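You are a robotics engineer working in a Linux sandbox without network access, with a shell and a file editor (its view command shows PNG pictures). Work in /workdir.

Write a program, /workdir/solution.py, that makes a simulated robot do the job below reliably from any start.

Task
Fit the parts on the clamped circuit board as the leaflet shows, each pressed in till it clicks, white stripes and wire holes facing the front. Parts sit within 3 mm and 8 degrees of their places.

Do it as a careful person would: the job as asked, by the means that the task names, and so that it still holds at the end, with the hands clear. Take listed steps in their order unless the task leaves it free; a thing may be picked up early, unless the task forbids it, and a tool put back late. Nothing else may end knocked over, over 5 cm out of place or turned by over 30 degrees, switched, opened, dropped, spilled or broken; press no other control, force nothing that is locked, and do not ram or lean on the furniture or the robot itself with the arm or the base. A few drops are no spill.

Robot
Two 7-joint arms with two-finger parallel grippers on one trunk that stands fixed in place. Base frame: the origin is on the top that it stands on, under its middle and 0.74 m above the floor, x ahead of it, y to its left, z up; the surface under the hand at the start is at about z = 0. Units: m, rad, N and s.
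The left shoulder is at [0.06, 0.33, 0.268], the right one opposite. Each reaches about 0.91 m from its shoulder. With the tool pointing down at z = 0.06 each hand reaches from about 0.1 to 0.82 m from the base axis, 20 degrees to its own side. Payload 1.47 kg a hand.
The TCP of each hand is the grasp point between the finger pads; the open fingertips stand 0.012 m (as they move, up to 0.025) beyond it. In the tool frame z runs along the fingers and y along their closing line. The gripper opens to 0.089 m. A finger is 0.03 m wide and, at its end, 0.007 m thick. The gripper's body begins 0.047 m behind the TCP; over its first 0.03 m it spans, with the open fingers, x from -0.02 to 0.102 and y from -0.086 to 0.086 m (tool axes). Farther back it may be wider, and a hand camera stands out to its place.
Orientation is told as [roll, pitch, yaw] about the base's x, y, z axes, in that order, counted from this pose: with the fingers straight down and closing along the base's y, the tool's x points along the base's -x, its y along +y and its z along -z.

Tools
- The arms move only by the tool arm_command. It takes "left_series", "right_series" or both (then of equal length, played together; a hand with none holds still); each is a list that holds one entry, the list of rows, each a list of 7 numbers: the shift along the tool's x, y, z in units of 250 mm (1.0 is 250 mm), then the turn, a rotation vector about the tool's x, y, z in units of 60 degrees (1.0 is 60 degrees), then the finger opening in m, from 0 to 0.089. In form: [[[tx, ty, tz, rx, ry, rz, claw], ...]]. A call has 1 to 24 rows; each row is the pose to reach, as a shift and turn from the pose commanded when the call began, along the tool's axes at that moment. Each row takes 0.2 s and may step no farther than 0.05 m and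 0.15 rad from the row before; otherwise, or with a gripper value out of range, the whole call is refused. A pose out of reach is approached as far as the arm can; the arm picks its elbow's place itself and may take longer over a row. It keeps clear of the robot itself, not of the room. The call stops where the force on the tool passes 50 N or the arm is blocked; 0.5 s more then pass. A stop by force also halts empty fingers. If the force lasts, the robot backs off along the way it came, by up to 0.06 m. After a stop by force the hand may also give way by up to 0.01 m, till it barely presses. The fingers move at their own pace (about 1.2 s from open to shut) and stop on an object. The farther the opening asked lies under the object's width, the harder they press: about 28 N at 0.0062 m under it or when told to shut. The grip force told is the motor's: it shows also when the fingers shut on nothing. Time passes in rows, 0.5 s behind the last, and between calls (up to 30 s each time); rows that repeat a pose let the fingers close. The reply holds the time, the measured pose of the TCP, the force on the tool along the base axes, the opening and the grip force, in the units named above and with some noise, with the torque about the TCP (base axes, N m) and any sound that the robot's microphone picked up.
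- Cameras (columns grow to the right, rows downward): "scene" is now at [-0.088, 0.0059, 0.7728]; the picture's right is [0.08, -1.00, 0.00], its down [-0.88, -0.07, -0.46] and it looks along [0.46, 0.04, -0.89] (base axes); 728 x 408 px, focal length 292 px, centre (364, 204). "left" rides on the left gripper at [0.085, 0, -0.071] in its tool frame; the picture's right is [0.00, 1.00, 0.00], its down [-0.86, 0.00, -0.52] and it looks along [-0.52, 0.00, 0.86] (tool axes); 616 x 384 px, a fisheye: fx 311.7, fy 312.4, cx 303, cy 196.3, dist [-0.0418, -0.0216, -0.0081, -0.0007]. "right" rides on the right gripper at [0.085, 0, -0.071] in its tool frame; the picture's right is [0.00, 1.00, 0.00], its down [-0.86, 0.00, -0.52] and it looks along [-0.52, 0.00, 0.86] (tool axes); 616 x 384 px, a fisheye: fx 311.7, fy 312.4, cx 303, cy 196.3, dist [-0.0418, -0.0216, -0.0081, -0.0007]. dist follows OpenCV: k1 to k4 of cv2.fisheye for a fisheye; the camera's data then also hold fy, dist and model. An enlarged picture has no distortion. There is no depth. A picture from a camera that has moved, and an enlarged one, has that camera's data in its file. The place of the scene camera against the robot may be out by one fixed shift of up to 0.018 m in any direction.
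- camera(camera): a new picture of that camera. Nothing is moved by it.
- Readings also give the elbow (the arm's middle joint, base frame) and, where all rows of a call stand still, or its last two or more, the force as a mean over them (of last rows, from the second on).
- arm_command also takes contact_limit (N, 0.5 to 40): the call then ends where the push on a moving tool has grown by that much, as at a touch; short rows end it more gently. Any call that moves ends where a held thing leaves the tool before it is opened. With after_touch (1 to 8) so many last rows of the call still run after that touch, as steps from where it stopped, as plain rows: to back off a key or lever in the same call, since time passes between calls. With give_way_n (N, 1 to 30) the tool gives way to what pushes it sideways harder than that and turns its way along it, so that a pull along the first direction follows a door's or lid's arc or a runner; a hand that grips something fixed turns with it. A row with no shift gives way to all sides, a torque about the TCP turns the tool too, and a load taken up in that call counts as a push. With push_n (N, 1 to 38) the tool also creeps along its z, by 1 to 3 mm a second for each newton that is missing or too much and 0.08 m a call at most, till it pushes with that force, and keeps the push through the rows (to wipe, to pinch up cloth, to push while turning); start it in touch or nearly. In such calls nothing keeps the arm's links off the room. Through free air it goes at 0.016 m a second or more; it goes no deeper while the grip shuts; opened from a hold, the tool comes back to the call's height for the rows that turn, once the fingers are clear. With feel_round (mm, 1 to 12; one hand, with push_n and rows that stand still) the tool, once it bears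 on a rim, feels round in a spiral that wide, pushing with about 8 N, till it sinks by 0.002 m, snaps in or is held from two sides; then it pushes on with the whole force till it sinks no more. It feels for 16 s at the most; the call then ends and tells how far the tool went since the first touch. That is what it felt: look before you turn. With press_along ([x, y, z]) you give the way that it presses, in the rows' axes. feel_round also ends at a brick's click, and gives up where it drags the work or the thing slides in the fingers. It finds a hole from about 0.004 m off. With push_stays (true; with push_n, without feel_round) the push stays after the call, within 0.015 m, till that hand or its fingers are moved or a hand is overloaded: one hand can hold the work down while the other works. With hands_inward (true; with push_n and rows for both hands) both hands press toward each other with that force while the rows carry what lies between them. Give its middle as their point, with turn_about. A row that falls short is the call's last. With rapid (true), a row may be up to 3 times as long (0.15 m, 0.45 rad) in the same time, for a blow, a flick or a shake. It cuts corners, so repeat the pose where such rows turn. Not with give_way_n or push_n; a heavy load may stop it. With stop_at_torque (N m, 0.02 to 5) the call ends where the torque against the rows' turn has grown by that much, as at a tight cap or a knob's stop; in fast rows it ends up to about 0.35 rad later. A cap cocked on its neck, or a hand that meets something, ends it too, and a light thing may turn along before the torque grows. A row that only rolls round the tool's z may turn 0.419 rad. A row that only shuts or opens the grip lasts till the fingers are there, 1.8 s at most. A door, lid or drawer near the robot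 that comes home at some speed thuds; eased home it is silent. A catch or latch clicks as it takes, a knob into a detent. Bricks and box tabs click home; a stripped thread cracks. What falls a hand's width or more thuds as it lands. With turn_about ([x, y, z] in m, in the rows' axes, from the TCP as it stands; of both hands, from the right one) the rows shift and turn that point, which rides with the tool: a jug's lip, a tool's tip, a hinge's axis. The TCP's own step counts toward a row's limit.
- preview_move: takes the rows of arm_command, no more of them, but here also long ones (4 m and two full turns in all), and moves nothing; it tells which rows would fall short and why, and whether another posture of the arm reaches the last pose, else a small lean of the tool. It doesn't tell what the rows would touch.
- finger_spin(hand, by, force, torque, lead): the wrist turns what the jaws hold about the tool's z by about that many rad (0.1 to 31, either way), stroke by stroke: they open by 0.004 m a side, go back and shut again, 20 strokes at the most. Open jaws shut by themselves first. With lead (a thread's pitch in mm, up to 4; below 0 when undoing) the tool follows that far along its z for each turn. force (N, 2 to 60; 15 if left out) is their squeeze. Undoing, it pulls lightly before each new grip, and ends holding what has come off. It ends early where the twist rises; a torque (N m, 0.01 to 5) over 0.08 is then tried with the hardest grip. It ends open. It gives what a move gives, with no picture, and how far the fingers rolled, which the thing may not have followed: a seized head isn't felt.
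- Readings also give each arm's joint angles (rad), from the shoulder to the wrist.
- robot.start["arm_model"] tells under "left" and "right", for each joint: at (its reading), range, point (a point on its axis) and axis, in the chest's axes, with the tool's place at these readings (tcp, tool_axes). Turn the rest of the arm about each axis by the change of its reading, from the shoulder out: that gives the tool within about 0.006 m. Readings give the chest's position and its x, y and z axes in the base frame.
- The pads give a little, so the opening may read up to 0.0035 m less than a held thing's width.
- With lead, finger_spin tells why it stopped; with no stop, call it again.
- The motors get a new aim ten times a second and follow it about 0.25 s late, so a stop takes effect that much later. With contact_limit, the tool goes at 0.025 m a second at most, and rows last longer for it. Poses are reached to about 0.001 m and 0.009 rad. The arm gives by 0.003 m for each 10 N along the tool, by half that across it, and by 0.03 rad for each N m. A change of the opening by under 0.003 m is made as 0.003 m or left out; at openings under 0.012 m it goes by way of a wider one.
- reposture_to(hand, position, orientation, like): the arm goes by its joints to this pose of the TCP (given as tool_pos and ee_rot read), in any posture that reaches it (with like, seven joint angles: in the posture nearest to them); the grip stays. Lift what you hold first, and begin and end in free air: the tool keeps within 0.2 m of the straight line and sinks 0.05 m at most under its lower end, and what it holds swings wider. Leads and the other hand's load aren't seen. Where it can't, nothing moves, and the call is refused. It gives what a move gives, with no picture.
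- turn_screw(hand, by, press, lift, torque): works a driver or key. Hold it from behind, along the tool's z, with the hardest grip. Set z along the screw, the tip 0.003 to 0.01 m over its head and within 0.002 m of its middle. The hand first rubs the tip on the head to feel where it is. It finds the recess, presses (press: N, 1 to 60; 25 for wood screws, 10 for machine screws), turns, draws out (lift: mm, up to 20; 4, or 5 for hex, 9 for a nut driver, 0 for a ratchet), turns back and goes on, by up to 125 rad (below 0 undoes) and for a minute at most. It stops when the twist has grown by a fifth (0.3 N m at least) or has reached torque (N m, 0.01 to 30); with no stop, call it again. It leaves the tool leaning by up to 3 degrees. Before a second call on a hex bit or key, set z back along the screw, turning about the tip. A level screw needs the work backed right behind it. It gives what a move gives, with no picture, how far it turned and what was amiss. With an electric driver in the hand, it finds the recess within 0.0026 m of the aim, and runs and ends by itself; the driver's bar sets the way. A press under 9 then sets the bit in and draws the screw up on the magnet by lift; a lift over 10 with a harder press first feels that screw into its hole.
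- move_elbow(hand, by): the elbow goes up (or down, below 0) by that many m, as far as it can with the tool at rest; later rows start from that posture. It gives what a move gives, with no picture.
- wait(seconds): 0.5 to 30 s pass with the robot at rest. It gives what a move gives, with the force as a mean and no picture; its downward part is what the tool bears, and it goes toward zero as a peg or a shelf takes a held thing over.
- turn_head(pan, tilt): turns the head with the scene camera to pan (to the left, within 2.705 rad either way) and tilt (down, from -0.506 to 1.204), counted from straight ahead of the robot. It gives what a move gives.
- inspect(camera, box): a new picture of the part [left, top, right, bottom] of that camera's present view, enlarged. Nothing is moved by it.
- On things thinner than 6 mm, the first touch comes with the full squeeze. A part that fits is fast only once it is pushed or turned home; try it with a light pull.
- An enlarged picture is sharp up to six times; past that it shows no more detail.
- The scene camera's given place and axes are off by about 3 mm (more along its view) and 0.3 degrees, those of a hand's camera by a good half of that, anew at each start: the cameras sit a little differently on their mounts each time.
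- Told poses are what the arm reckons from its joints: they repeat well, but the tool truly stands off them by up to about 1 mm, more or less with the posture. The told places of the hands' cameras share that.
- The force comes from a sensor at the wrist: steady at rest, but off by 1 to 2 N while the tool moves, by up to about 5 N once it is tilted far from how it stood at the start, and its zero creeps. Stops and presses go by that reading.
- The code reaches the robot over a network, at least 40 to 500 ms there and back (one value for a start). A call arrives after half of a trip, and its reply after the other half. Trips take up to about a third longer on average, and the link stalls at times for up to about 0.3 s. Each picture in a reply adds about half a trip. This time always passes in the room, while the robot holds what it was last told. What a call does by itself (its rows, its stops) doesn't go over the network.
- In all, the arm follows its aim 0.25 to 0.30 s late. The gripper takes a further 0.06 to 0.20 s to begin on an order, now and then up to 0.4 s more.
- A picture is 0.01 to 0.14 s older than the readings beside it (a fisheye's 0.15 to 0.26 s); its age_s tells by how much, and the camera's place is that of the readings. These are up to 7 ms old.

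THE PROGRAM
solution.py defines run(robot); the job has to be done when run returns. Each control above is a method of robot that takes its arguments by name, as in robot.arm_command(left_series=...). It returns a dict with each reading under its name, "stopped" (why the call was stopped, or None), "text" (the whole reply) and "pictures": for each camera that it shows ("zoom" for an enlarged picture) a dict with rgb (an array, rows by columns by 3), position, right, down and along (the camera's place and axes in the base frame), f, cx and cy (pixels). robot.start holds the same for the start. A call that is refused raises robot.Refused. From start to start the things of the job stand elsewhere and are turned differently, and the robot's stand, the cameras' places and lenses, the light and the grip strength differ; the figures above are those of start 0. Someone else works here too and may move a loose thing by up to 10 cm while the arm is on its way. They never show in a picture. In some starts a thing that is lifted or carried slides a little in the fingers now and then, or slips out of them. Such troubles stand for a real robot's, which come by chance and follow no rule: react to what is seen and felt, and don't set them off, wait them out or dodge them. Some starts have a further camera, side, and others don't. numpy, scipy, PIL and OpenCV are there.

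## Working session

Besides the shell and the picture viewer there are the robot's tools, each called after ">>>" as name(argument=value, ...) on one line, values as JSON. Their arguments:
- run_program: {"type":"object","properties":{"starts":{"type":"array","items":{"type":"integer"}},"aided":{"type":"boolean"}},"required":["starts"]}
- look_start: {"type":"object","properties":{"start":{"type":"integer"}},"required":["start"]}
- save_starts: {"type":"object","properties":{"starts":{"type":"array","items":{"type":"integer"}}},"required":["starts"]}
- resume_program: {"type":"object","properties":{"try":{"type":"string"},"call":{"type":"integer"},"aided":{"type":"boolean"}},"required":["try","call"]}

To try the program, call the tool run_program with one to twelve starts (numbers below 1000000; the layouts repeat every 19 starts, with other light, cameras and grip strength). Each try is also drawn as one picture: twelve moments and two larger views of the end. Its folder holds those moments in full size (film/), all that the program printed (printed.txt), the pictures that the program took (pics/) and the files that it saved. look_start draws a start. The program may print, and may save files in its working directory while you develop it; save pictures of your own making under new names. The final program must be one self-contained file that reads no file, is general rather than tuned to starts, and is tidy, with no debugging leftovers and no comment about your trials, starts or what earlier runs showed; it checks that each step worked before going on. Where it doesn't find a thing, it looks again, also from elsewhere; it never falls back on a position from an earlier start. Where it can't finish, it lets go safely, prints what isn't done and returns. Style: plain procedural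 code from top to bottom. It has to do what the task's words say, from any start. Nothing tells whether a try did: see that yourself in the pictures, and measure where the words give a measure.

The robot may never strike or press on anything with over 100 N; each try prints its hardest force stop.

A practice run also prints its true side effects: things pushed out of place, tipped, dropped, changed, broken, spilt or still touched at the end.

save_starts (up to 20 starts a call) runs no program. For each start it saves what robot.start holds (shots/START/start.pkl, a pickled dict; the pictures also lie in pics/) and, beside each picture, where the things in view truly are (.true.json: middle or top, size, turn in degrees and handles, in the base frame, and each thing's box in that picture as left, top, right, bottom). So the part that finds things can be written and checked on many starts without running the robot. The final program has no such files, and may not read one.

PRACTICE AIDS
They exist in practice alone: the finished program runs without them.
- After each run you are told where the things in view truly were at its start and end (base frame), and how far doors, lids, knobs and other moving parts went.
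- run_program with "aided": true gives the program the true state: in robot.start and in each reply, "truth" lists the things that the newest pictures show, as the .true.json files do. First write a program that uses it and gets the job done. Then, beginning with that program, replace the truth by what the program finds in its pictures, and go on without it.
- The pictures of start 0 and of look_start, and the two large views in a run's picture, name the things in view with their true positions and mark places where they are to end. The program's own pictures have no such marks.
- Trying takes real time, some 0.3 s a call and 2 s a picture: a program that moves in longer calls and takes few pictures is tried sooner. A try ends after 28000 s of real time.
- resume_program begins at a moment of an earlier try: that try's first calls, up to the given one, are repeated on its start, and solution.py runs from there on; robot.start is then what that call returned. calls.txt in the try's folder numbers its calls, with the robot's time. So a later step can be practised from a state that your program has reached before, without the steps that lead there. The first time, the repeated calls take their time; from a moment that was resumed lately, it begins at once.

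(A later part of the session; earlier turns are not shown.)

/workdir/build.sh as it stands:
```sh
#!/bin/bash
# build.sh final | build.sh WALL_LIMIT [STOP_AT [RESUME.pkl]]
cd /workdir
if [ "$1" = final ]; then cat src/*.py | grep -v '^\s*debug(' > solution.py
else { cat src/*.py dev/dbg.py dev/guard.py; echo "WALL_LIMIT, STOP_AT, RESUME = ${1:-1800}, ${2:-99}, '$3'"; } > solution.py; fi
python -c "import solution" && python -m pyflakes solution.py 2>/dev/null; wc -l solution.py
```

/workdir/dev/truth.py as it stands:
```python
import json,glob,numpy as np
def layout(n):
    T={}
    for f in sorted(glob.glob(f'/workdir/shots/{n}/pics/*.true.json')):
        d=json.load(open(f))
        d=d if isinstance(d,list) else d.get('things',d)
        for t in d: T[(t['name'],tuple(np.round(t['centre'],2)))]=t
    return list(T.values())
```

```bash
cd /workdir; cat src/f_survey.py src/g_find.py
```

```text
# ---------------------------------------------------------------- surveying the table

TABLE = box((np.zeros(3), np.eye(3)), (-2000, -2000, -100), (2000, 2000, 0))
FIXTURE = [((-149, -70, 0), (149, 70, 9)), ((-115, -59, 0), (115, 59, 24)), ((-130, -49, 0), (130, 49, 24)),
           ((-130, -26, 0), (-111, 26, 28)), ((111, -26, 0), (130, 26, 28))]
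BLOCK = (-100, -75, 0), (100, 75, 12)
CARTON = (-75, -110, 0), (75, 110, 120)
BIN = (-85, -60, 0), (85, 60, 75)
LEAFLET_LEAN = turn([0, 0.47, 0])
MAP_PITCH = 2.0
MAP_POSE = np.array([0.37, 0.0, 0.012]), np.eye(3)
MAP_HALF = np.array([380, 760])
LOOKOUTS = [(0.2, 0.55, 0.0), (0.45, 0.42, 0.0), (0.3, 0.1, np.pi)]


def standing(x, y, yaw=0.0):
    return np.array([x, y, 0.0]), turn(UP * yaw)


def fit_outline(maps, corners, guesses):
    """The pose on the table at which a convex shape covers the most weight in (view, weights) pairs."""
    def gain(spot):
        total = 0.0
        for view, weights in maps:
            mask = np.zeros(weights.shape, np.uint8)
            pixels = np.clip(project(view, place(standing(*spot), corners)), -1e4, 1e4)
            cv2.fillConvexPoly(mask, cv2.convexHull(np.round(16 * pixels).astype(np.int32)), 1, shift=4)
            total += weights[mask > 0].sum()
        return total

    best, spot = max((gain(guess), guess) for guess in guesses)
    for step in (0.016, 0.008, 0.004, 0.002, 0.001):
        moves = step * np.vstack([np.diag([1, 1, 6]), -np.diag([1, 1, 6])])
        while (trial := max((gain(spot + move), tuple(spot + move)) for move in moves))[0] > best:
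            best, spot = trial
    return standing(*spot), best


def grid_of(xs, ys, step=0.04):
    return list(itertools.product(np.arange(*xs, step), np.arange(*ys, step), [0.0]))


def find_furniture(view):
    """The board's rough pose, and boxes for the leaflet, the carton and the bin, from the scene camera."""
    seen = colours(view)
    (middle, _), _ = fit_outline([(view, seen["green"] - 0.3)], corners_of((-58, -115, 24), (58, 115, 24)),
                                 grid_of((0.15, 0.55), (-0.4, 0.4)))
    behind = middle[0] + 0.1, middle[0] + 0.45
    nearness = np.linspace(0, 1, len(seen["mat"]))[:, None]
    white = seen["plain"] * ramp(seen["light"], 0.1, 0.4)
    leaflet, _ = fit_outline([(view, (white - 1.5 * seen["mat"]) * nearness)],
                             corners_of((0, -210, 0), (0, 210, 297)) @ LEAFLET_LEAN.T, grid_of(behind, (-0.4, 0.4)))
    boxes = [box((leaflet[0], leaflet[1] @ LEAFLET_LEAN), (-12, -216, -15), (130, 216, 302))]
    for colour, (low, high) in (("brown", CARTON), ("red", BIN)):
        pose, gain = fit_outline([(view, seen[colour] - 0.15 - 0.5 * seen["mat"])], corners_of(low, high),
                                 grid_of(behind, (-0.8, 0.8)))
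        if gain > 100:
            boxes.append(box(pose, np.subtract(low, 6), np.add(high, 6)))
    return (middle + UP * BOARD_TOP, turn(-UP * np.pi / 2)), boxes


def fixture_boxes(board):
    return [box(shifted(board, -UP * board[0][2]), low, high) for low, high in FIXTURE]


def fitted_boxes(cell):
    return [part["box"] for part in cell["fitted"]]


def floor_under(cell, point):
    """Height of the table, the fixture or the block under a point."""
    column = point * (1, 1, 0) + np.outer(np.arange(25) * MM, UP)
    return column[box_distance(column, [TABLE] + cell["low"]) < 0.5 * MM, 2].max()


def find_blocks(views, board):
    """Boxes for the two pink kitting blocks, one on each side of the board."""
    maps = [(view, view["colours"]["pink"] - view["colours"]["mat"]) for view in views]
    boxes = []
    for side in (1, -1):
        x, y = board[0][0], board[0][1] + 0.3 * side
        near = [(view, weights) for view, weights in maps if in_picture(view, project(view, [x, y, 0]), -100)]
        pose, gain = fit_outline(near, corners_of(*BLOCK), grid_of((x - 0.1, x + 0.11), (y - 0.1, y + 0.11), 0.05))
        if gain > 1000:
            boxes.append(box(pose, *BLOCK))
    return boxes


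def robot_balls(cell):
    """Rows of (x, y, z, radius) that cover the whole robot as it stands."""
    arms = [body_balls(cell, hand, joints_of(cell, hand)) for hand in HANDS]
    return np.vstack([np.column_stack([middles[0], radii]) for middles, radii in arms] + [trunk_balls(cell)])


def map_points():
    x, y = np.meshgrid(*(np.arange(-half, half + 1, MAP_PITCH) for half in MAP_HALF))
    return place(MAP_POSE, np.stack([x, y, 0 * x], -1) * MM)


def table_map(cell, view):
    """Layers over the map of the table: how well this view shows each place, and what it shows there."""
    points = map_points()
    pixels = project(view, points)
    ahead, below = (points - view["at"]) @ view["axes"][:, 2], (points - view["at"]) @ view["axes"][:, 1]
    clear = in_picture(view, pixels) & (ahead > 0) & (below < 0.5 * ahead)
    rays = unit(points[clear] - view["at"])
    free = ~meets_boxes(view["at"], points[clear], grown(cell["tall"], 0.008) + grown(fitted_boxes(cell), 0.004))
    for *middle, radius in view["robot"]:
        toward = middle - view["at"]
        if toward @ toward > (radius + 0.02) ** 2:
            free &= rays @ toward < np.sqrt(toward @ toward - (radius + 0.003) ** 2)
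    fixture = np.zeros_like(clear)
    fixture[clear] = meets_boxes(view["at"], points[clear], grown(fixture_boxes(cell["board"]), 0.003))
    weight = np.zeros(clear.shape, np.float32)
    weight[clear] = free * rays[:, 2] ** 16
    seen = {name: sample(layer.astype(np.float32), pixels) for name, layer in view["colours"].items()}
    vivid = np.maximum(seen["orange"] + seen["yellow"], seen["blue"])
    odd = np.where(fixture, vivid, np.maximum(1 - seen["mat"] - seen["rosy"], vivid))
    layers = [1 + 0 * odd, odd, seen["mat"], seen["orange"], seen["yellow"], seen["blue"], seen["light"]]
    return np.array(layers) * weight


def fixture_changes(cell, view):
    """Over the map of the table: where the scene camera shows something on the fixture that was not there at first."""
    points = map_points() + 0.018 * UP
    first, pixels = cell["bare fixture"], project(view, points)
    near = box_distance(points * (1, 1, 0), fixture_boxes(cell["board"])[:1]) < 0.015
    near[near] = ~meets_boxes(view["at"], points[near], grown(fitted_boxes(cell), 0.005))
    change = sample(shades(view, 1.5), pixels) - sample(shades(first, 1.5), project(first, points))
    return near * ramp(np.linalg.norm(change - np.median(change[near], 0), axis=2), 0.15, 0.35)


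def find_spots(cell, views, changes):
    """The places where something lies on the table, each with a box round it and its looks."""
    weight, *layers = sum(table_map(cell, view) for view in views)
    odd, mat, *looks = np.array(layers) / (weight + 1e-4)
    table = np.zeros(odd.shape, np.uint8)
    patches = cv2.morphologyEx((mat > 0.6).astype(np.uint8), cv2.MORPH_OPEN, np.ones((15, 15), np.uint8))
    cv2.fillConvexPoly(table, cv2.convexHull(cv2.findNonZero(patches)), 1)
    for hand in HANDS:
        table[np.linalg.norm((map_points() - cell["arm"][hand]["points"][0])[..., :2], axis=2) < 0.078] = 0
    odd = np.maximum(odd * cv2.erode(table, np.ones((7, 7), np.uint8)), changes)
    solid = cv2.morphologyEx((odd > 0.55).astype(np.uint8), cv2.MORPH_OPEN, np.ones((3, 3), np.uint8))
    heat = cv2.GaussianBlur(odd * solid, (0, 0), 3.5)
    rows, columns = np.nonzero(solid)
    cells = np.column_stack([columns, rows]) * MAP_PITCH - MAP_HALF
    heat, spots = heat[rows, columns], []
    while len(heat) and heat.max() > 0.15:
        away = np.linalg.norm(cells - cells[heat.argmax()], axis=1)
        own = (away < 24) & (heat > 0)
        middle, sides, angle = cv2.minAreaRect(cells[own].astype(np.float32))
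        pose = standing(*(MAP_POSE[0][:2] + np.array(middle) * MM), np.radians(angle))
        half, floor = np.array(sides) / 2 + 1, floor_under(cell, pose[0])
        spots.append({"point": pose[0] + UP * (floor + 0.012), "kind": None, "strength": heat.max(), "tried": set(),
                      "box": box(pose, (*-half, 0), (*half, floor / MM + min(36, min(sides) + 10))),
                      "looks": [np.sqrt(own.sum()) * MAP_PITCH] + [layer[rows[own], columns[own]].mean() for layer in looks]})
        heat[away < 27] = 0
    debug("map", odd, weight, spots)
    return spots


def look_round(cell):
    """Pictures of the whole table from both hands; each round takes them from other places."""
    turns = cell["rounds"]
    cell["rounds"] += 1
    aside = 0.05 * min(turns, 1) * np.array([np.cos(2.4 * turns), np.sin(2.4 * turns), 0])
    views = []
    for hand in HANDS:
        set_fingers(cell, hand, OPEN)
        for x, y, heading in LOOKOUTS:
            point = np.array([x, y * SIDE[hand], 0]) + aside
            if any(go_to(cell, hand, [aim_pose(point, heading + change, 0.35, 0.42)]) for change in (0, 0.6, -0.6, 1.2, -1.2)):
                views.append(dict(look(cell, hand, point, 0.4), robot=robot_balls(cell)))
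    return views


def view_scene(cell):
    """With both arms parked: the scene camera's picture, and an enlarged one of the fixture. Renews the furniture."""
    for hand in HANDS:
        park(cell, hand)
    rest(cell)
    picture = cell["robot"].camera(camera="scene")["pictures"]["scene"]
    whole = as_view(picture, picture["position"] + cell["scene error"], None)
    board, cell["tall"] = find_furniture(whole)
    return board, as_view(enlarged(cell, "scene", project(whole, board[0]), 0.21 * whole["f"]), whole["at"], None)


def survey(cell, views, changes):
    """Renew the places of the blocks and of the loose things; a thing that has stayed in its place stays known."""
    for view in views:
        view["colours"] = colours(view)
    cell["low"] = fixture_boxes(cell["board"]) + find_blocks(views, cell["board"])
    earlier, cell["loose"] = cell["loose"], []
    for spot in find_spots(cell, views, changes):
        same = [thing for thing in earlier if np.linalg.norm((thing["point"] - spot["point"])[:2]) < 0.014]
        if not same:
            cell["loose"].append(dict(spot, fresh=bool(earlier)))
        elif same[0]["kind"] is None:
            cell["loose"].append(dict(spot, tried=same[0]["tried"]))
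        elif not any(thing is same[0] for thing in cell["loose"]):
            cell["loose"].append(same[0])


def survey_again(cell):
    fixture = view_scene(cell)[1]
    survey(cell, look_round(cell), fixture_changes(cell, fixture))
    cell["stale"] = False


def measure_board(cell):
    """The board's pose from its solder rings, or None."""
    for heading, hand in itertools.product((np.pi, 2.2, -2.2), HANDS[::-1]):
        if go_to(cell, hand, [aim_pose(cell["board"][0], heading, 0.2, 0.24)]):
            view, board = look(cell, hand, cell["board"][0], 0.13), cell["board"]
            for reach, yaws in ((40, np.radians(np.arange(-6, 6.1, 0.5))), (3, (0,))):
                board, count = fit_board(view, board, *find_rings(view, board, HOLES, reach, yaws), (0, 0, 0.3, 0))
            debug("board", board[0], count)
            if count >= 12:
                return board
    return None


def learn_cell(cell):
    """Find the furniture, the board and the loose things, and calibrate the cameras; False without a board."""
    note(cell, cell["robot"].turn_head(pan=0.0, tilt=1.1))
    cell["board"], fixture = view_scene(cell)
    views = look_round(cell)
    for hand in HANDS:
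        own = [view for view in views if view["camera"] == hand]
        if own:
            cell["mat"][hand], cell["mount"][hand] = np.median([view["mat"] for view in own], 0), find_mount(own)
        for view in own:
            view.update(at=place(view["tool"], cell["mount"][hand]), mat=mat_tone(view["rgb"], cell["mat"][hand]))
    board = measure_board(cell)
    if board is None:
        return False
    error = (board[0] - cell["board"][0]) * (1, 1, 0)
    cell["tall"] = [(middle + error, axes, half) for middle, axes, half in cell["tall"]]
    cell["board"], cell["scene error"], cell["bare fixture"] = board, error, dict(fixture, at=fixture["at"] + error)
    survey(cell, views, 0)
    debug("cell", {h: ((m - CAMERA_AT) / MM).round(1) for h, m in cell["mount"].items()}, error / MM, [(m - a[:, 0] * (h[0] - .012)) for m, a, h in cell["tall"][:1]])
    return True


# ---------------------------------------------------------------- picking out one part

# Seen from above: size (mm), shares of orange, yellow and blue, and brightness against the mat.
LOOKS = {"mains terminal": (22, 0.95, 0, 0, 0), "output terminal": (20, 0, 0, 0, 0.17),
         "dimming module": (25, 0, 0, 0, 0.45), "film capacitor": (27, 0, 0.8, 0, 0.1),
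         "output capacitor": (22, 0, 0, 0.7, -0.2), "ring choke": (26, 0.4, 0.07, 0, -0.45),
         "transistor cooler": (36, 0, 0, 0, 0.1), "transformer": (38, 0, 0.5, 0, -0.2),
         "bulk capacitor": (30, 0, 0, 0, -0.45)}
LEAST_EVIDENCE = 22
SURE_EVIDENCE = 42


def unlikeness(spot, kind):
    return np.linalg.norm(np.subtract(spot["looks"], LOOKS[kind]) / (7, 0.2, 0.2, 0.2, 0.25))


def as_thing(kind, pose):
    model = MODELS[kind]
    return {"kind": kind, "pose": pose, "point": place(pose, model["middle"]), "tried": set(),
            "box": box(pose, model["low"] / MM, model["high"] / MM)}


def forget(cell, thing):
    cell["loose"] = [other for other in cell["loose"] if other is not thing]


def two_views(cell, point, radius):
    """Two pictures of a place from above, taken by the hand that gets there best; none if no hand does."""
    plans, roomy = [], dict(cell, tall=grown(cell["tall"], 0.012))
    for lean, distance in ((0.35, 0.19), (0.1, 0.22), (0.7, 0.2), (-0.2, 0.25), (1.0, 0.22)):
        for hand, heading in itertools.product(HANDS, np.arange(6) * np.pi / 3):
            pose = aim_pose(point, heading, lean, distance)
            poses = [shifted(pose, side * 0.045 * pose[1][:, 1]) for side in (1, -1)]
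            around = point + 0.02 * np.vstack([np.eye(3)[:2], -np.eye(3)[:2]])
            if not any(meets_boxes(place(pose, CAMERA_AT), around, grown(cell["tall"], -0.012)).any() for pose in poses):
                found = find_posture(dict(roomy, width={**cell["width"], hand: OPEN}), hand, poses)
                if found:
                    plans.append((found[0] - 1.5 * SIDE[hand] * point[1] - 0.2 * is_parked(cell, OTHER[hand]), hand, poses))
        for _, hand, poses in sorted(plans, key=lambda plan: plan[0])[:3]:
            set_fingers(cell, hand, OPEN)
            if go_to(cell, hand, poses):
                first = look(cell, hand, point, radius)
                slide(cell, hand, poses[1])
                return [first, look(cell, hand, point, radius)]
    return []


def plausible_kinds(cell, wanted, views, point):
    """The kinds yet to be fitted that what shows near a point could be mistaken for, if it may be the wanted one."""
    seen = [colours(crop(view, point, 1.0, 28)) for view in views]
    areas = np.array([sum(layers[name].sum() for layers in seen) / len(seen) for name in ("orange", "yellow", "blue")])
    if min((1 - layers["mat"]).sum() for layers in seen) < 80:
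        return []
    marks = {kind: np.array(LOOKS[kind][1:4]) > 0.3 for kind in cell["to fit"]}
    kinds = [kind for kind, mark in marks.items() if (areas[mark] > 25).all()
             and (not marks[wanted].any() or (mark == marks[wanted]).all())]
    return kinds if wanted in kinds else []


def examine(cell, wanted, points, enough):
    """The part that shows best near some points, as (evidence, pose, kind); it stops at one that shows well enough."""
    middle = np.mean(points, 0)
    views = two_views(cell, middle, 0.035 + np.abs(points - middle).max())
    best = -np.inf, None, None
    for point in points if views else []:
        kinds = plausible_kinds(cell, wanted, views, point)
        if kinds:
            best = max(best, locate(kinds, views, point, [TABLE] + cell["low"] + fitted_boxes(cell)), key=lambda fit: fit[0])
        if best[0] > enough:
            break
    debug("examine", wanted, middle, best, views)
    return best


def enter(cell, kind, pose):
    """Put a recognised part on the list of loose things, in place of the spots that it explains."""
    thing = as_thing(kind, pose)
    footprint = [(thing["box"][0], thing["box"][1], thing["box"][2] + 0.006)]
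    cell["loose"] = [other for other in cell["loose"]
                     if box_distance(other["point"] + np.outer([0, 0.012, 0.024], UP), footprint).min() > 0] + [thing]
    return thing


def search_spots(cell, kind, limit):
    """Look closely at the loose things that are not too unlike a kind, till one proves to be of it."""
    def rank(spot):
        if kind in spot["tried"] or spot["kind"] not in (None, kind):
            return np.inf
        if spot["kind"]:
            return 0.3
        doubt = unlikeness(spot, kind) + max(0, 3 - 6 * spot["strength"])
        doubt += 3 * (box_distance(spot["point"], cell["tall"]) < 0.02 or spot["point"][0] < 0.04)
        return doubt * (0.3 if spot.get("fresh") else 1) * (0.3 if floor_under(cell, spot["point"]) > 0.02 else 1)

    around = 0.018 * np.array([(0, 0, 0), (1, 0, 0), (-1, 0, 0), (0, 1, 0), (0, -1, 0)])
    for _ in range(7):
        if cell["stale"]:
            survey_again(cell)
        spot = min(cell["loose"], key=rank, default=None)
        if spot is None or rank(spot) > limit:
            break
        expected = spot["kind"] or (not spot.get("fresh") and rank(spot) < 2)
        spot["tried"].add(kind)
        score, pose, found = examine(cell, kind, spot["point"] + around, SURE_EVIDENCE)
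        if score > LEAST_EVIDENCE:
            thing = enter(cell, found, pose)
            if found == kind:
                return thing
        elif expected:
            cell["stale"] = True
    return None


def search_fixture(cell, kind, sections):
    """Look over sections of the fixture, against which a colourless part doesn't stand out from afar."""
    for xs, height in sections:
        points = np.array(list(itertools.product(xs, np.arange(-56, 57, 28), [height]))) * MM
        score, pose, found = examine(cell, kind, place(shifted(cell["board"], -UP * BOARD_TOP), points), 1.5 * SURE_EVIDENCE)
        if score > SURE_EVIDENCE:
            thing = enter(cell, found, pose)
            if found == kind:
                return thing
    return None


def find_part(cell, kind):
    """A loose part of a kind with its pose; where none shows, the table and the fixture are searched again."""
    ends = [((-137,), 18), ((137,), 18)]
    board = [((x - 28, x, x + 28), 36) for x in (-84, 0, 84)]
    for limit, sections in ((3.5, ends), (5.0, board), (8.0, ends)):
        thing = search_spots(cell, kind, limit) or search_fixture(cell, kind, sections)
        if thing:
            return thing
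        cell["stale"] = True
        if sections is board:
            cell["loose"] = []
    return None
```

```bash
cd /workdir; sleep 60; tail -n 30 /tmp/f1a.txt /tmp/f1b.txt | cut -c1-220; cat dev/fake.py | head -90
```

```text
==> /tmp/f1a.txt <==
0 (0.38, 0) calls 334 t 528 short [] cpu 8
1 (0.38, 0.15) calls 370 t 582 short [] cpu 10
2 (0.38, -0.15) calls 335 t 533 short [] cpu 9
   3 1 [('output capacitor', ('anyhow', 'left', array([ 0.159, -0.054,  0.002]))), ('put down', ('left', array([0.363, 0.38 , 0.027]))), ('output capacitor', ('anyhow', 'right', array([ 0.37 , -0.159,  0.007]))), ('put d
3 (0.28, -0.05) calls 363 t 578 short [] cpu 11
  absent bulk capacitor
4 (0.38, 0.15) calls 312 t 505 short [] cpu 7
5 (0.28, 0.1) calls 385 t 628 short [] cpu 12

==> /tmp/f1b.txt <==
   10 1 [('output capacitor', ('anyhow', 'right', array([ 0.45 , -0.075,  0.003]))), ('put down', ('right', array([ 0.18 , -0.036,  0.028]))), ('output capacitor', ('anyhow', 'left', array([ 0.207, -0.129,  0.003]))), ('
10 (0.33, 0.05) calls 391 t 625 short [] cpu 12
  FAIL 11 1 ring choke [('ring choke', None), ('ring choke', None), ('ring choke', None)] (array([ 0.391, -0.001,  0.019]), [0, 0])
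11 (0.38, -0.15) calls 350 t 556 short [] cpu 19
12 (0.38, 0.15) calls 381 t 593 short [] cpu 11
   13 1 [('transformer', ('anyhow', 'right', array([ 0.147, -0.326,  0.023]))), ('put down', ('right', array([ 0.336, -0.404,  0.028]))), ('transformer', ('anyhow', 'right', array([ 0.305, -0.435,  0.013]))), ('put down'
13 (0.33, 0.05) calls 368 t 580 short [] cpu 11
14 (0.38, -0.15) calls 365 t 592 short [] cpu 10
# kinematic dry run of the planning layer over the 19 layouts
from lib import *
from truth import layout
import lib, collections
G=lib.__dict__
START=pickle.load(open('/workdir/shots/0/start.pkl','rb'))
BOARDS=[(.38,0),(.38,.15),(.38,-.15),(.28,-.05),(.38,.15),(.28,.1),(.33,0),(.38,-.05),(.38,-.05),(.38,-.05),(.33,.05),(.38,-.15),(.38,.15),(.33,.05),(.38,-.15),(.38,.05),(.33,0),(.38,.1),(.38,-.05)]
class Fake:
    class Refused(Exception): pass
    def __init__(s,n):
        s.start=START; s.arm={h:read_arm(START,h) for h in HANDS}; s.q={h:PARK.copy() for h in HANDS}; s.w=dict.fromkeys(HANDS,OPEN); s.t=0; s.n=0; s.gw=0.02; s.short=[]
    def reply(s):
        s.n+=1; r={'time_s':s.t,'stopped':None,'heard':'snap'}
        for h in HANDS:
            p,R,_,_=forward(s.arm[h],s.q[h])
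            r.update({h+'_tool_pos':p[0],h+'_ee_rot':Rotation.from_matrix(R[0]@TOOL_DOWN).as_euler('xyz'),h+'_joint angles':s.q[h].copy(),h+'_width':s.w[h],h+'_grasp_force':0,h+'_contact_force':[0,0,0]})
        return r
    def wait(s,seconds): s.t+=1; return s.reply()
    def reposture_to(s,hand,position,orientation,like):
        s.t+=1+np.abs(s.q[hand]-like).max(); s.q[hand]=np.array(like); return s.reply()
    def arm_command(s,**k):
        for h in HANDS:
            if h+'_series' in k:
                rows=k[h+'_series'][0]; p,R,_,_=forward(s.arm[h],s.q[h]); s.t+=.6+.2*len(rows)
                for row in rows:
                    row=np.array(row); q,ok=inverse(s.arm[h],(p[0]+R[0]@row[:3]*.25,R[0]@turn(row[3:6]*np.pi/3)),s.q[h],easing=0); s.q[h]=q[0]
                if not ok[0]: s.short.append(h)
                if 'push_n' in k: s.q[h]=inverse(s.arm[h],(p[0]-.008*UP,R[0]),s.q[h],easing=0)[0][0]
                if row[6]>0: s.w[h]=row[6]
                elif np.abs(row[:6]).max()==0 and 'push_n' not in k: s.w[h]=s.gw
        return s.reply()
def lying(kind,xy,rng,yaw=None):
    m=MODELS[kind]
    rolls=[rng.uniform(0,6.28)] if m['round'] else [0,np.pi] if kind!='output terminal' else [0,np.pi,np.pi/2]
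    R=turn(UP*(rng.uniform(0,6.28) if yaw is None else yaw))@turn([np.pi/2,0,0])@turn(UP*rng.choice(rolls))
    if kind=='transformer' and rng.random()<.5: R=turn(UP*rng.uniform(0,6.28))
    p=np.array([*xy,0])-R@m['middle']; p[2]=-(m['corners']@R[2]).min()
    return p,R
EV=collections.Counter(); LOG=[]
def dbg(tag,*a):
    if tag in('no path','put down'): EV[tag]+=1; LOG.append((tag,a))
    if tag=='plan': EV['plan '+(a[1]['role'] if a[1] else 'NONE')]+=1; LOG.append((a[0],a[1] and (a[1]['role'],a[1]['hand'],a[1]['tips'])))
G['debug']=dbg
G['look']=lambda cell,hand,point,radius:{'tool':tool_pose(cell,hand)}
G['look_in_hand']=lambda cell,hand,also=None:True
G['best_fit']=lambda model,poses,*a:(99,poses[0])
G['find_rings']=lambda *a:(0,0)
G['fit_board']=lambda view,board,*a:(board,9)
_grip=G['grip']
def grip_(cell,hand,kind,pose,width):
    cell['robot'].gw=width; return _grip(cell,hand,kind,pose,width)
G['grip']=grip_
def find_(cell,kind):
    th=[t for t in cell['loose'] if t['kind']==kind]
    if not th: print('NOPLACE',LOG); raise SystemExit
    th=th[0]
    R=th['pose'][1]
    if abs(R[2,2])<.95:
        ax=np.cross(UP,R[:,2]); R=turn(unit(ax)*np.arcsin(R[2,2]))@R
    p=th['point']-R@MODELS[kind]['middle']; p[2]=-(MODELS[kind]['corners']@R[2]).min()+floor_under(cell,th['point'])
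    th.update(as_thing(kind,(p,R)))
    if not two_views(cell,th['point'],.05): EV['NOVIEW']+=1; LOG.append(('NOVIEW',th['point']))
    return th
G['find_part']=find_
def why(cell,kind):
    th=[t for t in cell['loose'] if t['kind']==kind][0]; pickle.dump(({k:v for k,v in cell.items() if k not in('robot',)},th),open(f'/tmp/fail_{EV["FAIL"]}_{sys.argv[2][6:8]}.pkl','wb'))
    return th['point'],[len(grasp_options(cell,th,r)) for r in ('foot','anyhow')]
def trial(n,seed):
    rng=np.random.default_rng(seed*100+n); L=layout(n); robot=Fake(n); cell=new_cell(robot); note(cell,robot.reply())
    get=lambda s:[t for t in L if s in t['name']]
    bx,by=BOARDS[n]
    cell['board']=np.array([bx,by,.024]),turn(-UP*np.pi/2)
    lf=get('leaflet')[0]; R=turn(UP*np.radians(lf['yaw']+90)); foot=np.array([*lf['centre'][:2],0])-R[:,0]*.09
    cell['tall']=[box((foot,R@LEAFLET_LEAN),(-12,-216,-15),(130,216,302)),box(standing(bx+.33,by-.5,np.pi/2),np.subtract(CARTON[0],6),np.add(CARTON[1],6)),box(standing(bx+.325,by+.52,np.pi/2),np.subtract(BIN[0],6),np.add(BIN[1],6))]
    cell['tall'][1]=box(standing(bx+.33,by-.5),np.subtract(CARTON[0],6),np.add(CARTON[1],6))
    cell['low']=fixture_boxes(cell['board'])+[box(standing(*t['centre'][:2],np.radians(t['yaw']+90)),*BLOCK) for t in get('kitting')]
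    for t in L:
        k=kind_of(t)
        if k in MODELS and not any(np.linalg.norm(o['point'][:2]-t['centre'][:2])<.02 for o in cell['loose']):
            for i in range(400):
                xy=np.array(t['centre'][:2])+rng.normal(0,i*5e-5,2); pose=shifted(lying(k,xy,rng),UP*floor_under(cell,np.array([*xy,0])))
                if box_distance(place(pose,np.vstack([MODELS[k]['corners'],MODELS[k]['edges'][::5,:3]])),cell['low']).min()>-1e-4: break
            cell['loose'].append(as_thing(k,pose))
    LOG.clear(); t0=time.process_time()
    for i in range(11):
        del LOG[:]
        if not any(t['kind']==PLACES[i][0] for t in cell['loose']): print('  absent',PLACES[i][0]); cell['fitted'].append(as_thing(PLACES[i][0],seat_on(cell['board'],i))); continue
        if not fit_part(cell,i): print('  FAIL',n,seed,PLACES[i][0],LOG[:3],why(cell,PLACES[i][0])); EV['FAIL']+=1; cell['fitted'].append(as_thing(PLACES[i][0],seat_on(cell['board'],i))); cell['holds']=dict.fromkeys(HANDS); cell['loose'].remove if 0 else forget(cell,[t for t in cell['loose'] if t['kind']==PLACES[i][0]][0])
        elif len(LOG)>3 or any(l[0] in('NOVIEW','no path') for l in LOG) or len(LOG)>1 and LOG[0][1][0]!='anyhow': print('  ',n,seed,LOG[:6])
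    if not all(park(cell,h) for h in HANDS): print('  NO PARK')
```

```bash
cd /workdir; sleep 45; cat /tmp/f1a.txt /tmp/f1b.txt | cut -c1-160 | grep -v "^   "; ./build.sh 1800; cat dev/guard.py; cat lg
```

```text
0 (0.38, 0) calls 334 t 528 short [] cpu 8
1 (0.38, 0.15) calls 370 t 582 short [] cpu 10
2 (0.38, -0.15) calls 335 t 533 short [] cpu 9
3 (0.28, -0.05) calls 363 t 578 short [] cpu 11
  absent bulk capacitor
4 (0.38, 0.15) calls 312 t 505 short [] cpu 7
5 (0.28, 0.1) calls 385 t 628 short [] cpu 12
6 (0.33, 0) calls 383 t 616 short [] cpu 12
  FAIL 7 1 transformer [('transformer', None), ('transformer', None), ('transformer', None)] (array([ 0.627, -0.298,  0.016]), [3, 12])
7 (0.38, -0.05) calls 371 t 568 short [] cpu 20
8 (0.38, -0.05) calls 360 t 572 short [] cpu 10
  FAIL 9 1 output capacitor [('output capacitor', None), ('output capacitor', None), ('output capacitor', None)] (array([ 0.391, -0.417,  0.008]), [0, 0])
9 (0.38, -0.05) calls 376 t 594 short [] cpu 21
{'plan foot': 102, 'plan anyhow': 26, 'put down': 26, 'plan top': 5, 'plan NONE': 20, 'FAIL': 2}
10 (0.33, 0.05) calls 391 t 625 short [] cpu 12
  FAIL 11 1 ring choke [('ring choke', None), ('ring choke', None), ('ring choke', None)] (array([ 0.391, -0.001,  0.019]), [0, 0])
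11 (0.38, -0.15) calls 350 t 556 short [] cpu 19
12 (0.38, 0.15) calls 381 t 593 short [] cpu 11
13 (0.33, 0.05) calls 368 t 580 short [] cpu 11
14 (0.38, -0.15) calls 365 t 592 short [] cpu 10
15 (0.38, 0.05) calls 352 t 544 short [] cpu 11
  FAIL 16 1 output capacitor [('output capacitor', None), ('output capacitor', None), ('output capacitor', None)] (array([ 0.301, -0.36 ,  0.008]), [0, 2])
16 (0.33, 0) calls 355 t 565 short [] cpu 18
17 (0.38, 0.1) calls 336 t 543 short [] cpu 9
18 (0.38, -0.05) calls 372 t 573 short [] cpu 10
{'plan foot': 92, 'plan anyhow': 27, 'put down': 27, 'plan NONE': 20, 'FAIL': 2, 'plan top': 5}
1895 solution.py


class _Abort(BaseException):
    pass
class _Proxy:
    def __init__(self, robot, limit):
        self.r, self.start, self.Refused, self.n, self.t0, self.limit = robot, robot.start, robot.Refused, 0, time.time(), limit
    def __getattr__(self, name):
        def call(**k):
            if time.time() - self.t0 > self.limit: raise _Abort('wall time')
            self.n += 1; _CALL[0] = self.n
            try: r = getattr(self.r, name)(**k)
            except self.Refused as e:
                with open('trace.txt', 'a') as f: print(self.n, name, 'REFUSED', e, file=f)
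                raise
            hands = [h for h in HANDS if k.get('hand') == h or h + '_series' in k] or HANDS
            s = f"{self.n} w{time.time() - self.t0:.0f} t{r.get('time_s')} {name} "
            for a, b in k.items():
                if a.endswith('_series'): s += f"{a[0]}{len(b[0])}x{(np.array(b[0][-1]) * ([250] * 3 + [60] * 3 + [1000])).round(1).tolist()} "
                elif a not in ('position', 'orientation', 'like', 'box', 'hand'): s += f'{a}={b} '
            for h in hands:
                if h + '_tool_pos' in r:
                    s += f"| {h[0]} p{(np.array(r[h + '_tool_pos']) * 1000).round(1).tolist()} F{r[h + '_contact_force']} w{r[h + '_width'] * 1000:.1f} g{r[h + '_grasp_force']} "
            if r.get('stopped'): s += 'STOP ' + r['stopped'][:110]
            if r.get('heard'): s += f" HEARD {r['heard']}"
            with open('trace.txt', 'a') as f: print(s, file=f)
            return r
        return call
_CALL = [0]
_run = run
def run(robot):
    try:
        if RESUME and robot.start['time_s'] > 1:
            import pickle
            cell = pickle.load(open(RESUME, 'rb')); cell['robot'] = _Proxy(robot, WALL_LIMIT); note(cell, robot.start); fit_parts(cell)
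        else: _run(_Proxy(robot, WALL_LIMIT))
    except _Abort as e: print('ABORTED', e)
#!/bin/bash
# usage: lg run [grep -v pattern]
grep -v "${2:-settle\|fits}\|^    \[" /workdir/runs/$1/log.txt | sed 's/np.float64//g; s/array//g; s/stopped in row \([0-9]*\) ([a-z]* hand): the force on the tool changed by as much as was asked; the commanded pose now lies on the row.s line, as far along as the tool got/LIM\1/; s/\([0-9]\.[0-9][0-9][0-9]\)[0-9]*/\1/g; s/  */ /g'| cut -c1-220
```

>>> run_program(starts=[23,24,26,28])

```text
start 23: the program ran to its end; ended at 978 s after 545 calls; force stops 0; side effects: none; picture: runs/016_start23/film.png
truly, at the start (base frame, m): mains terminal middle [0.281, 0.133, 0.007], turned -177.0 degrees; film capacitor middle [0.284, 0.068, 0.006], turned 100.0 degrees; ring choke middle [0.199, 0.268, 0.009], turned 132.0 degrees; dimming module middle [0.118, -0.091, 0.008], turned 124.0 degrees; bulk capacitor middle [0.533, 0.426, 0.011], turned 139.0 degrees; bulk capacitor middle [0.13, 0.419, 0.011], turned 6.0 degrees; power transformer middle [0.226, 0.074, 0.017], turned 63.0 degrees; transistor cooler middle [0.208, 0.185, 0.008], turned -162.0 degrees; output capacitor middle [0.509, -0.239, 0.008], turned -41.0 degrees; output capacitor middle [0.249, -0.219, 0.008], turned 78.0 degrees; output terminal middle [0.491, -0.026, 0.007], turned 46.0 degrees; right kitting block middle [0.37, -0.13, 0.006], turned -90.0 degrees; leaflet middle [0.675, 0.153, 0.133], turned -95.0 degrees; left kitting block middle [0.37, 0.43, 0.006], turned -90.0 degrees
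truly, at the end (base frame, m): mains terminal middle [0.346, 0.242, 0.03], turned -91.0 degrees; film capacitor middle [0.408, 0.242, 0.031], turned -90.0 degrees; ring choke middle [0.199, 0.268, 0.009], turned 132.0 degrees; dimming module middle [0.35, 0.196, 0.03], turned -90.0 degrees; bulk capacitor middle [0.533, 0.426, 0.011], turned 139.0 degrees; bulk capacitor middle [0.13, 0.419, 0.011], turned 6.0 degrees; power transformer middle [0.226, 0.074, 0.017], turned 63.0 degrees; transistor cooler middle [0.208, 0.185, 0.008], turned -162.0 degrees; output capacitor middle [0.384, 0.054, 0.034], turned -90.0 degrees; output capacitor middle [0.42, 0.055, 0.034], turned -90.0 degrees; output terminal middle [0.346, 0.054, 0.03], turned -90.0 degrees; left kitting block middle [0.37, 0.43, 0.006], turned -90.0 degrees
Not done: ring choke, transistor cooler, transformer, bulk capacitor, bulk capacitor not fitted.

start 24: the program ran to its end; ended at 565 s after 374 calls; force stops 17, the hardest at 90 N; side effects: insertion bench carton tipped; db mains on the floor; db out0 on the floor; driver board leaflet on the floor; insertion bench carton on the floor; insertion bench carton was pushed out of place; picture: runs/016_start24/film.png
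truly, at the start (base frame, m): mains terminal middle [0.133, 0.23, 0.007], turned -90.0 degrees; film capacitor middle [0.053, -0.22, 0.006], turned -92.0 degrees; ring choke middle [0.361, 0.231, 0.013], turned 32.0 degrees; dimming module middle [0.239, -0.31, 0.008], turned 51.0 degrees; bulk capacitor middle [0.407, 0.314, 0.011], turned -170.0 degrees; bulk capacitor middle [0.135, 0.102, 0.011], turned -9.0 degrees; power transformer middle [0.317, -0.061, 0.019], turned 136.0 degrees; transistor cooler middle [0.413, 0.444, 0.008], turned -151.0 degrees; output capacitor middle [0.393, -0.248, 0.008], turned -109.0 degrees; output capacitor middle [0.41, 0.088, 0.008], turned -173.0 degrees; output terminal middle [0.371, 0.129, 0.007], turned -39.0 degrees; leaflet middle [0.556, 0.166, 0.133], turned -92.0 degrees; right kitting block middle [0.27, -0.18, 0.006], turned -90.0 degrees; left kitting block middle [0.27, 0.38, 0.006], turned -90.0 degrees; board carton middle [0.61, -0.4, 0.06], turned -86.0 degrees
truly, at the end (base frame, m): mains terminal middle [-0.483, -0.339, -0.733], turned -9.0 degrees; film capacitor middle [0.053, -0.22, 0.006], turned -92.0 degrees; ring choke middle [0.361, 0.231, 0.013], turned 32.0 degrees; dimming module middle [0.211, -0.287, 0.008], turned 47.0 degrees; bulk capacitor middle [0.407, 0.314, 0.011], turned -170.0 degrees; bulk capacitor middle [0.135, 0.102, 0.011], turned -9.0 degrees; power transformer middle [0.316, -0.058, 0.021], turned 130.0 degrees; transistor cooler middle [0.413, 0.444, 0.008], turned -151.0 degrees; output capacitor middle [0.432, -0.641, -0.732], turned -40.0 degrees; output capacitor middle [0.41, 0.088, 0.008], turned -173.0 degrees; output terminal middle [0.371, 0.129, 0.007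], turned -39.0 degrees; left kitting block middle [0.27, 0.38, 0.006], turned -90.0 degrees
Not done: mains terminal, output terminal, dimming module, film capacitor, output capacitor, output capacitor, ring choke, transistor cooler, transformer, bulk capacitor, bulk capacitor not fitted.

start 26: the program ran to its end; ended at 1258 s after 729 calls; force stops 0; side effects: none; picture: runs/016_start26/film.png
truly, at the start (base frame, m): mains terminal middle [0.515, 0.052, 0.007], turned 114.0 degrees; film capacitor middle [0.239, -0.099, 0.006], turned 158.0 degrees; ring choke middle [0.154, 0.255, 0.009], turned -69.0 degrees; dimming module middle [0.164, -0.227, 0.008], turned 146.0 degrees; bulk capacitor middle [0.225, 0.302, 0.011], turned 45.0 degrees; bulk capacitor middle [0.461, 0.231, 0.027], turned -44.0 degrees; power transformer middle [0.627, -0.297, 0.017], turned 38.0 degrees; transistor cooler middle [0.532, 0.253, 0.008], turned 90.0 degrees; output capacitor middle [0.212, -0.189, 0.008], turned -75.0 degrees; output capacitor middle [0.306, -0.221, 0.008], turned 57.0 degrees; output terminal middle [0.49, -0.402, 0.007], turned 84.0 degrees; right kitting block middle [0.359, -0.326, 0.006], turned -89.0 degrees; left kitting block middle [0.37, 0.23, 0.006], turned -90.0 degrees; leaflet middle [0.656, -0.018, 0.133], turned -87.0 degrees
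truly, at the end (base frame, m): mains terminal middle [0.346, 0.042, 0.03], turned -90.0 degrees; film capacitor middle [0.372, -0.062, 0.03], turned -33.0 degrees; ring choke middle [0.408, -0.004, 0.035], turned -90.0 degrees; dimming module middle [0.35, -0.004, 0.031], turned -90.0 degrees; bulk capacitor middle [0.41, -0.048, 0.039], turned -90.0 degrees; bulk capacitor middle [0.352, -0.047, 0.039], turned -90.0 degrees; power transformer middle [0.406, -0.097, 0.036], turned -90.0 degrees; transistor cooler middle [0.346, -0.097, 0.036], turned -90.0 degrees; output capacitor middle [0.42, -0.146, 0.034], turned -90.0 degrees; output capacitor middle [0.384, -0.146, 0.034], turned -90.0 degrees; output terminal middle [0.346, -0.146, 0.03], turned -90.0 degrees
All parts are fitted and clicked home.

start 28: the program ran to its end; ended at 985 s after 552 calls; force stops 0; side effects: none; picture: runs/016_start28/film.png
truly, at the start (base frame, m): mains terminal middle [0.386, 0.36, 0.007], turned 147.0 degrees; film capacitor middle [0.264, -0.084, 0.006], turned 112.0 degrees; ring choke middle [0.453, 0.107, 0.013], turned 97.0 degrees; dimming module middle [0.486, -0.153, 0.008], turned 120.0 degrees; bulk capacitor middle [0.081, 0.227, 0.011], turned -2.0 degrees; bulk capacitor middle [0.464, -0.015, 0.016], turned -19.0 degrees; power transformer middle [0.566, -0.425, 0.017], turned -71.0 degrees; transistor cooler middle [0.568, 0.264, 0.008], turned -117.0 degrees; output capacitor middle [0.391, -0.417, 0.008], turned -176.0 degrees; output capacitor middle [0.5, -0.11, 0.008], turned -169.0 degrees; output terminal middle [0.528, -0.261, 0.007], turned -63.0 degrees; right kitting block middle [0.37, -0.33, 0.006], turned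 -90.0 degrees; left kitting block middle [0.37, 0.23, 0.006], turned -90.0 degrees; leaflet middle [0.638, 0.005, 0.133], turned -91.0 degrees
truly, at the end (base frame, m): mains terminal middle [0.346, 0.042, 0.03], turned -89.0 degrees; film capacitor middle [0.408, 0.042, 0.031], turned -90.0 degrees; ring choke middle [0.453, 0.107, 0.013], turned 97.0 degrees; dimming module middle [0.35, -0.004, 0.03], turned -90.0 degrees; bulk capacitor middle [0.081, 0.227, 0.011], turned -2.0 degrees; bulk capacitor middle [0.464, -0.015, 0.016], turned -19.0 degrees; power transformer middle [0.566, -0.425, 0.017], turned -71.0 degrees; transistor cooler middle [0.568, 0.264, 0.008], turned -117.0 degrees; output capacitor middle [0.42, -0.146, 0.034], turned -90.0 degrees; output capacitor middle [0.523, -0.047, 0.008], turned -21.0 degrees; output terminal middle [0.346, -0.146, 0.03], turned -90.0 degrees
Not done: output capacitor, ring choke, transistor cooler, transformer, bulk capacitor, bulk capacitor not fitted.
```

```bash
cd /workdir; grep -n "STOP" runs/016_start24/trace.txt | head -8 | cut -c1-260; ./lg 016_start24 | head -50
```

```text
64:64 w72 t94.8 arm_command r6x[-5.8, 0.4, 14.2, -0.0, -0.1, 0.1, 0.0] contact_limit=4 | r p[338.2, -319.0, 30.5] F[-0.1, 0.0, 0.4] w26.0 g27.6 STOP stopped in row 6 (right hand): the force on the tool changed by as much as was asked; the commanded pose now l
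84:84 w98 t130.3 reposture_to | r p[364.8, -474.8, 141.4] F[-2.5, 0.5, 0.7] w88.9 g0.1 STOP stopped (right hand): the force on the tool passed its limit at 50 N (the readings are from after the stop); t
88:88 w105 t139.5 arm_command r3x[0.4, -89.9, -0.0, 0.1, -0.1, -0.0, 89.0] | r p[378.0, -319.6, 104.2] F[-6.0, 0.3, 2.4] w88.9 g0.1 STOP stopped in row 3 (right hand): the force on the tool passed its limit at 50 N (the readings are from after the
195:195 w232 t287.7 reposture_to | r p[407.3, -450.0, 227.7] F[0.3, 1.8, 4.6] w88.9 g0.0 STOP stopped (right hand): the force on the tool passed its limit at 65 N (the readings are from after the stop); t
196:196 w234 t290.6 reposture_to | r p[391.2, -481.2, 220.3] F[-1.6, 0.8, 5.1] w88.9 g0.3 STOP stopped (right hand): the force on the tool passed its limit at 52 N (the readings are from after the stop); t
197:197 w235 t292.9 reposture_to | r p[331.1, -581.9, 221.2] F[-1.3, -0.7, 5.1] w88.9 g0.1 STOP stopped (right hand): the force on the tool passed its limit at 55 N (the readings are from after the stop); t
198:198 w237 t295.1 reposture_to | r p[334.0, -585.7, 217.0] F[-2.6, -0.6, 5.8] w88.9 g0.0 STOP stopped (right hand): the force on the tool passed its limit at 90 N (the readings are from after the stop); t
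199:199 w238 t296.6 reposture_to | r p[325.7, -612.8, 215.7] F[-3.0, -1.3, 5.0] w88.9 g0.1 STOP stopped (right hand): the force on the tool passed its limit at 66 N (the readings are from after the stop); t
32 board [0.28 0.1 0.024] 26
32 map d001 
32 cell {'left': ([-1.9, 0.3, 1.4]), 'right': ([ 1.1, -0.9, -2.6])} [-13.985 -1.001 -0. ] [([0.535, 0.168, 0.128])]
32 ===== 0 mains terminal t 47.3 wall 36
38 examine d002 mains terminal [0.129 0.229 0.012] -> mains terminal 71 [0.133 0.23 0.008] tilt 94
38 plan mains terminal {'merit': (1.434), 'tips': ([0.147, 0.23 , 0.004]), 'width': (0.026), 'opening': (0.040), 'role': 'foot', 'hand': 'right'}
41 refused right [ 1.258 0.124 0.112 2.251 1. 0.588 -1.066] [1.313 0.336 0.044 1.926 0.455 0.838 0.473] it found no way there; nothing moved
42 refused right [ 1.258 0.124 0.112 2.251 1. 0.588 -1.066] [ 1.286 0.23 0.078 2.089 0.727 0.713 -0.297] it found no way there; nothing moved
43 refused right [ 1.258 0.124 0.112 2.251 1. 0.588 -1.066] [ 1.272 0.177 0.095 2.17 0.864 0.65 -0.681] it found no way there; nothing moved
50 examine d003 mains terminal [0.133 0.23 0.008] -> mains terminal 89 [0.132 0.23 0.006] tilt 91
50 plan mains terminal {'merit': (2.139), 'tips': ([0.12 , 0.23 , 0.008]), 'width': (0.026), 'opening': (0.040), 'role': 'anyhow', 'hand': 'right'}
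56 last look d004 right 95.0 [-0.1 0.1 0. ] [-0. 0. -0.1]
58 close in None [-0.6 0.2 -0. ]
59 grip right mains terminal 0.026 0.026 28.0
64 put down right [ 0.338 -0.318 0.031]
73 examine d005 mains terminal [ 0.34 -0.32 0.012] -> mains terminal 57 [ 0.34 -0.321 0.006] tilt 100
73 plan mains terminal {'merit': (2.114), 'tips': ([ 0.351, -0.332, 0.004]), 'width': (0.026), 'opening': (0.040), 'role': 'foot', 'hand': 'left'}
80 last look d006 left -81.0 [0.5 0.6 0. ] [-0. 0. 0.]
84 swing right [ 0.389 -0.315 0.096] [-0.118 -0.087 0.003 2.543 0.351 0.93 -2.455] 130.3 stopped (right hand): the force on the tool passed its limit at 50 N (the readings are from after the stop); the commanded pose is 
90 examine d007 mains terminal [ 0.34 -0.321 0.006] -> None -99
115 map d008 
122 examine d009 mains terminal [ 0.638 -0.336 0.012] -> None -99
128 examine d010 mains terminal [ 0.606 -0.339 0.012] -> None -99
134 examine d011 mains terminal [ 0.661 -0.331 0.012] -> None -99
140 examine d012 mains terminal [ 0.453 -0.32 0.012] -> None -99
146 examine d013 mains terminal [ 0.582 -0.357 0.012] -> None -99
152 examine d014 mains terminal [ 0.456 -0.429 0.012] -> None -99
162 examine d015 mains terminal [0.279 0.237 0.018] -> None -99
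168 examine d016 mains terminal [ 0.281 -0.037 0.018] -> None -99
193 map d017 
195 swing right [ 0.286 -0.608 0.103] [-1.051 -0.035 0.005 2.468 0.381 0.925 -2.358] 287.7 stopped (right hand): the force on the tool passed its limit at 65 N (the readings are from after the stop); the commanded pose i
196 swing right [ 0.274 -0.524 0.103] [-0.666 -0.173 0.065 2.599 -0.218 1.017 2.681] 290.6 stopped (right hand): the force on the tool passed its limit at 52 N (the readings are from after the stop); the commanded pose i
197 swing right [ 0.304 -0.563 0.103] [ 0.837 -0.692 -1.566 2.343 -0.575 1.249 -2.391] 292.9 stopped (right hand): the force on the tool passed its limit at 55 N (the readings are from after the stop); the commanded pose
198 swing right [ 0.304 -0.577 0.131] [-0.815 -0.246 -0.025 2.594 0.121 0.828 -1.97 ] 295.1 stopped (right hand): the force on the tool passed its limit at 90 N (the readings are from after the stop); the commanded pose 
199 swing right [ 0.273 -0.614 0.131] [-0.941 -0.276 -0.024 2.644 0.115 0.719 -1.048] 296.6 stopped (right hand): the force on the tool passed its limit at 66 N (the readings are from after the stop); the commanded pose 
200 swing right [ 0.226 -0.607 0.131] [-1.034 -0.434 0.003 2.787 -0.001 0.688 0.017] 298.5 stopped (right hand): the force on the tool passed its limit at 60 N (the readings are from after the stop); the commanded pose i
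201 swing right [ 0.304 -0.577 0.131] [-0.815 -0.246 -0.025 2.594 0.121 0.828 -1.97 ] 300.2 stopped (right hand): the force on the tool passed its limit at 72 N (the readings are from after the stop); the commanded pose 
202 swing right [ 0.273 -0.614 0.131] [-0.956 -0.276 -0.009 2.644 0.121 0.72 -1.053] 301.4 stopped (right hand): the force on the tool passed its limit at 60 N (the readings are from after the stop); the commanded pose i
203 swing right [ 0.226 -0.607 0.131] [-1.034 -0.434 0.003 2.787 -0.001 0.688 0.017] 303.1 stopped (right hand): the force on the tool passed its limit at 73 N (the readings are from after the stop); the commanded pose i
204 swing right [ 0.304 -0.577 0.131] [-0.819 -0.246 -0.022 2.594 0.122 0.828 -1.971] 305.0 stopped (right hand): the force on the tool passed its limit at 69 N (the readings are from after the stop); the commanded pose 
205 swing right [ 0.328 -0.614 0.143] [-0.736 -0.038 -0.01 2.323 -0.16 1.01 -0.65 ] 306.4 stopped (right hand): the force on the tool passed its limit at 57 N (the readings are from after the stop); the commanded pose is
206 swing right [ 0.273 -0.614 0.131] [-0.945 -0.276 -0.02 2.644 0.116 0.72 -1.049] 307.6 stopped (right hand): the force on the tool passed its limit at 64 N (the readings are from after the stop); the commanded pose is
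207 swing right [ 0.304 -0.577 0.131] [-0.819 -0.246 -0.021 2.594 0.122 0.828 -1.971] 309.4 stopped (right hand): the force on the tool passed its limit at 59 N (the readings are from after the stop); the commanded pose 
208 swing right [ 0.328 -0.614 0.143] [-0.736 -0.038 -0.01 2.323 -0.16 1.01 -0.65 ] 310.8 stopped (right hand): the force on the tool passed its limit at 60 N (the readings are from after the stop); the commanded pose is
209 swing right [ 0.273 -0.614 0.131] [-0.944 -0.276 -0.02 2.644 0.116 0.72 -1.049] 312.0 stopped (right hand): the force on the tool passed its limit at 58 N (the readings are from after the stop); the commanded pose is
209 examine NOVIEW mains terminal [ 0.256 -0.569 0.012] -> None -99
232 map d018 
239 examine d019 mains terminal [ 0.116 -0.548 0.012] -> None -99
245 examine d020 mains terminal [ 0.219 -0.476 0.012] -> None -99
251 examine d021 mains terminal [ 0.435 -0.453 0.012] -> None -99
```

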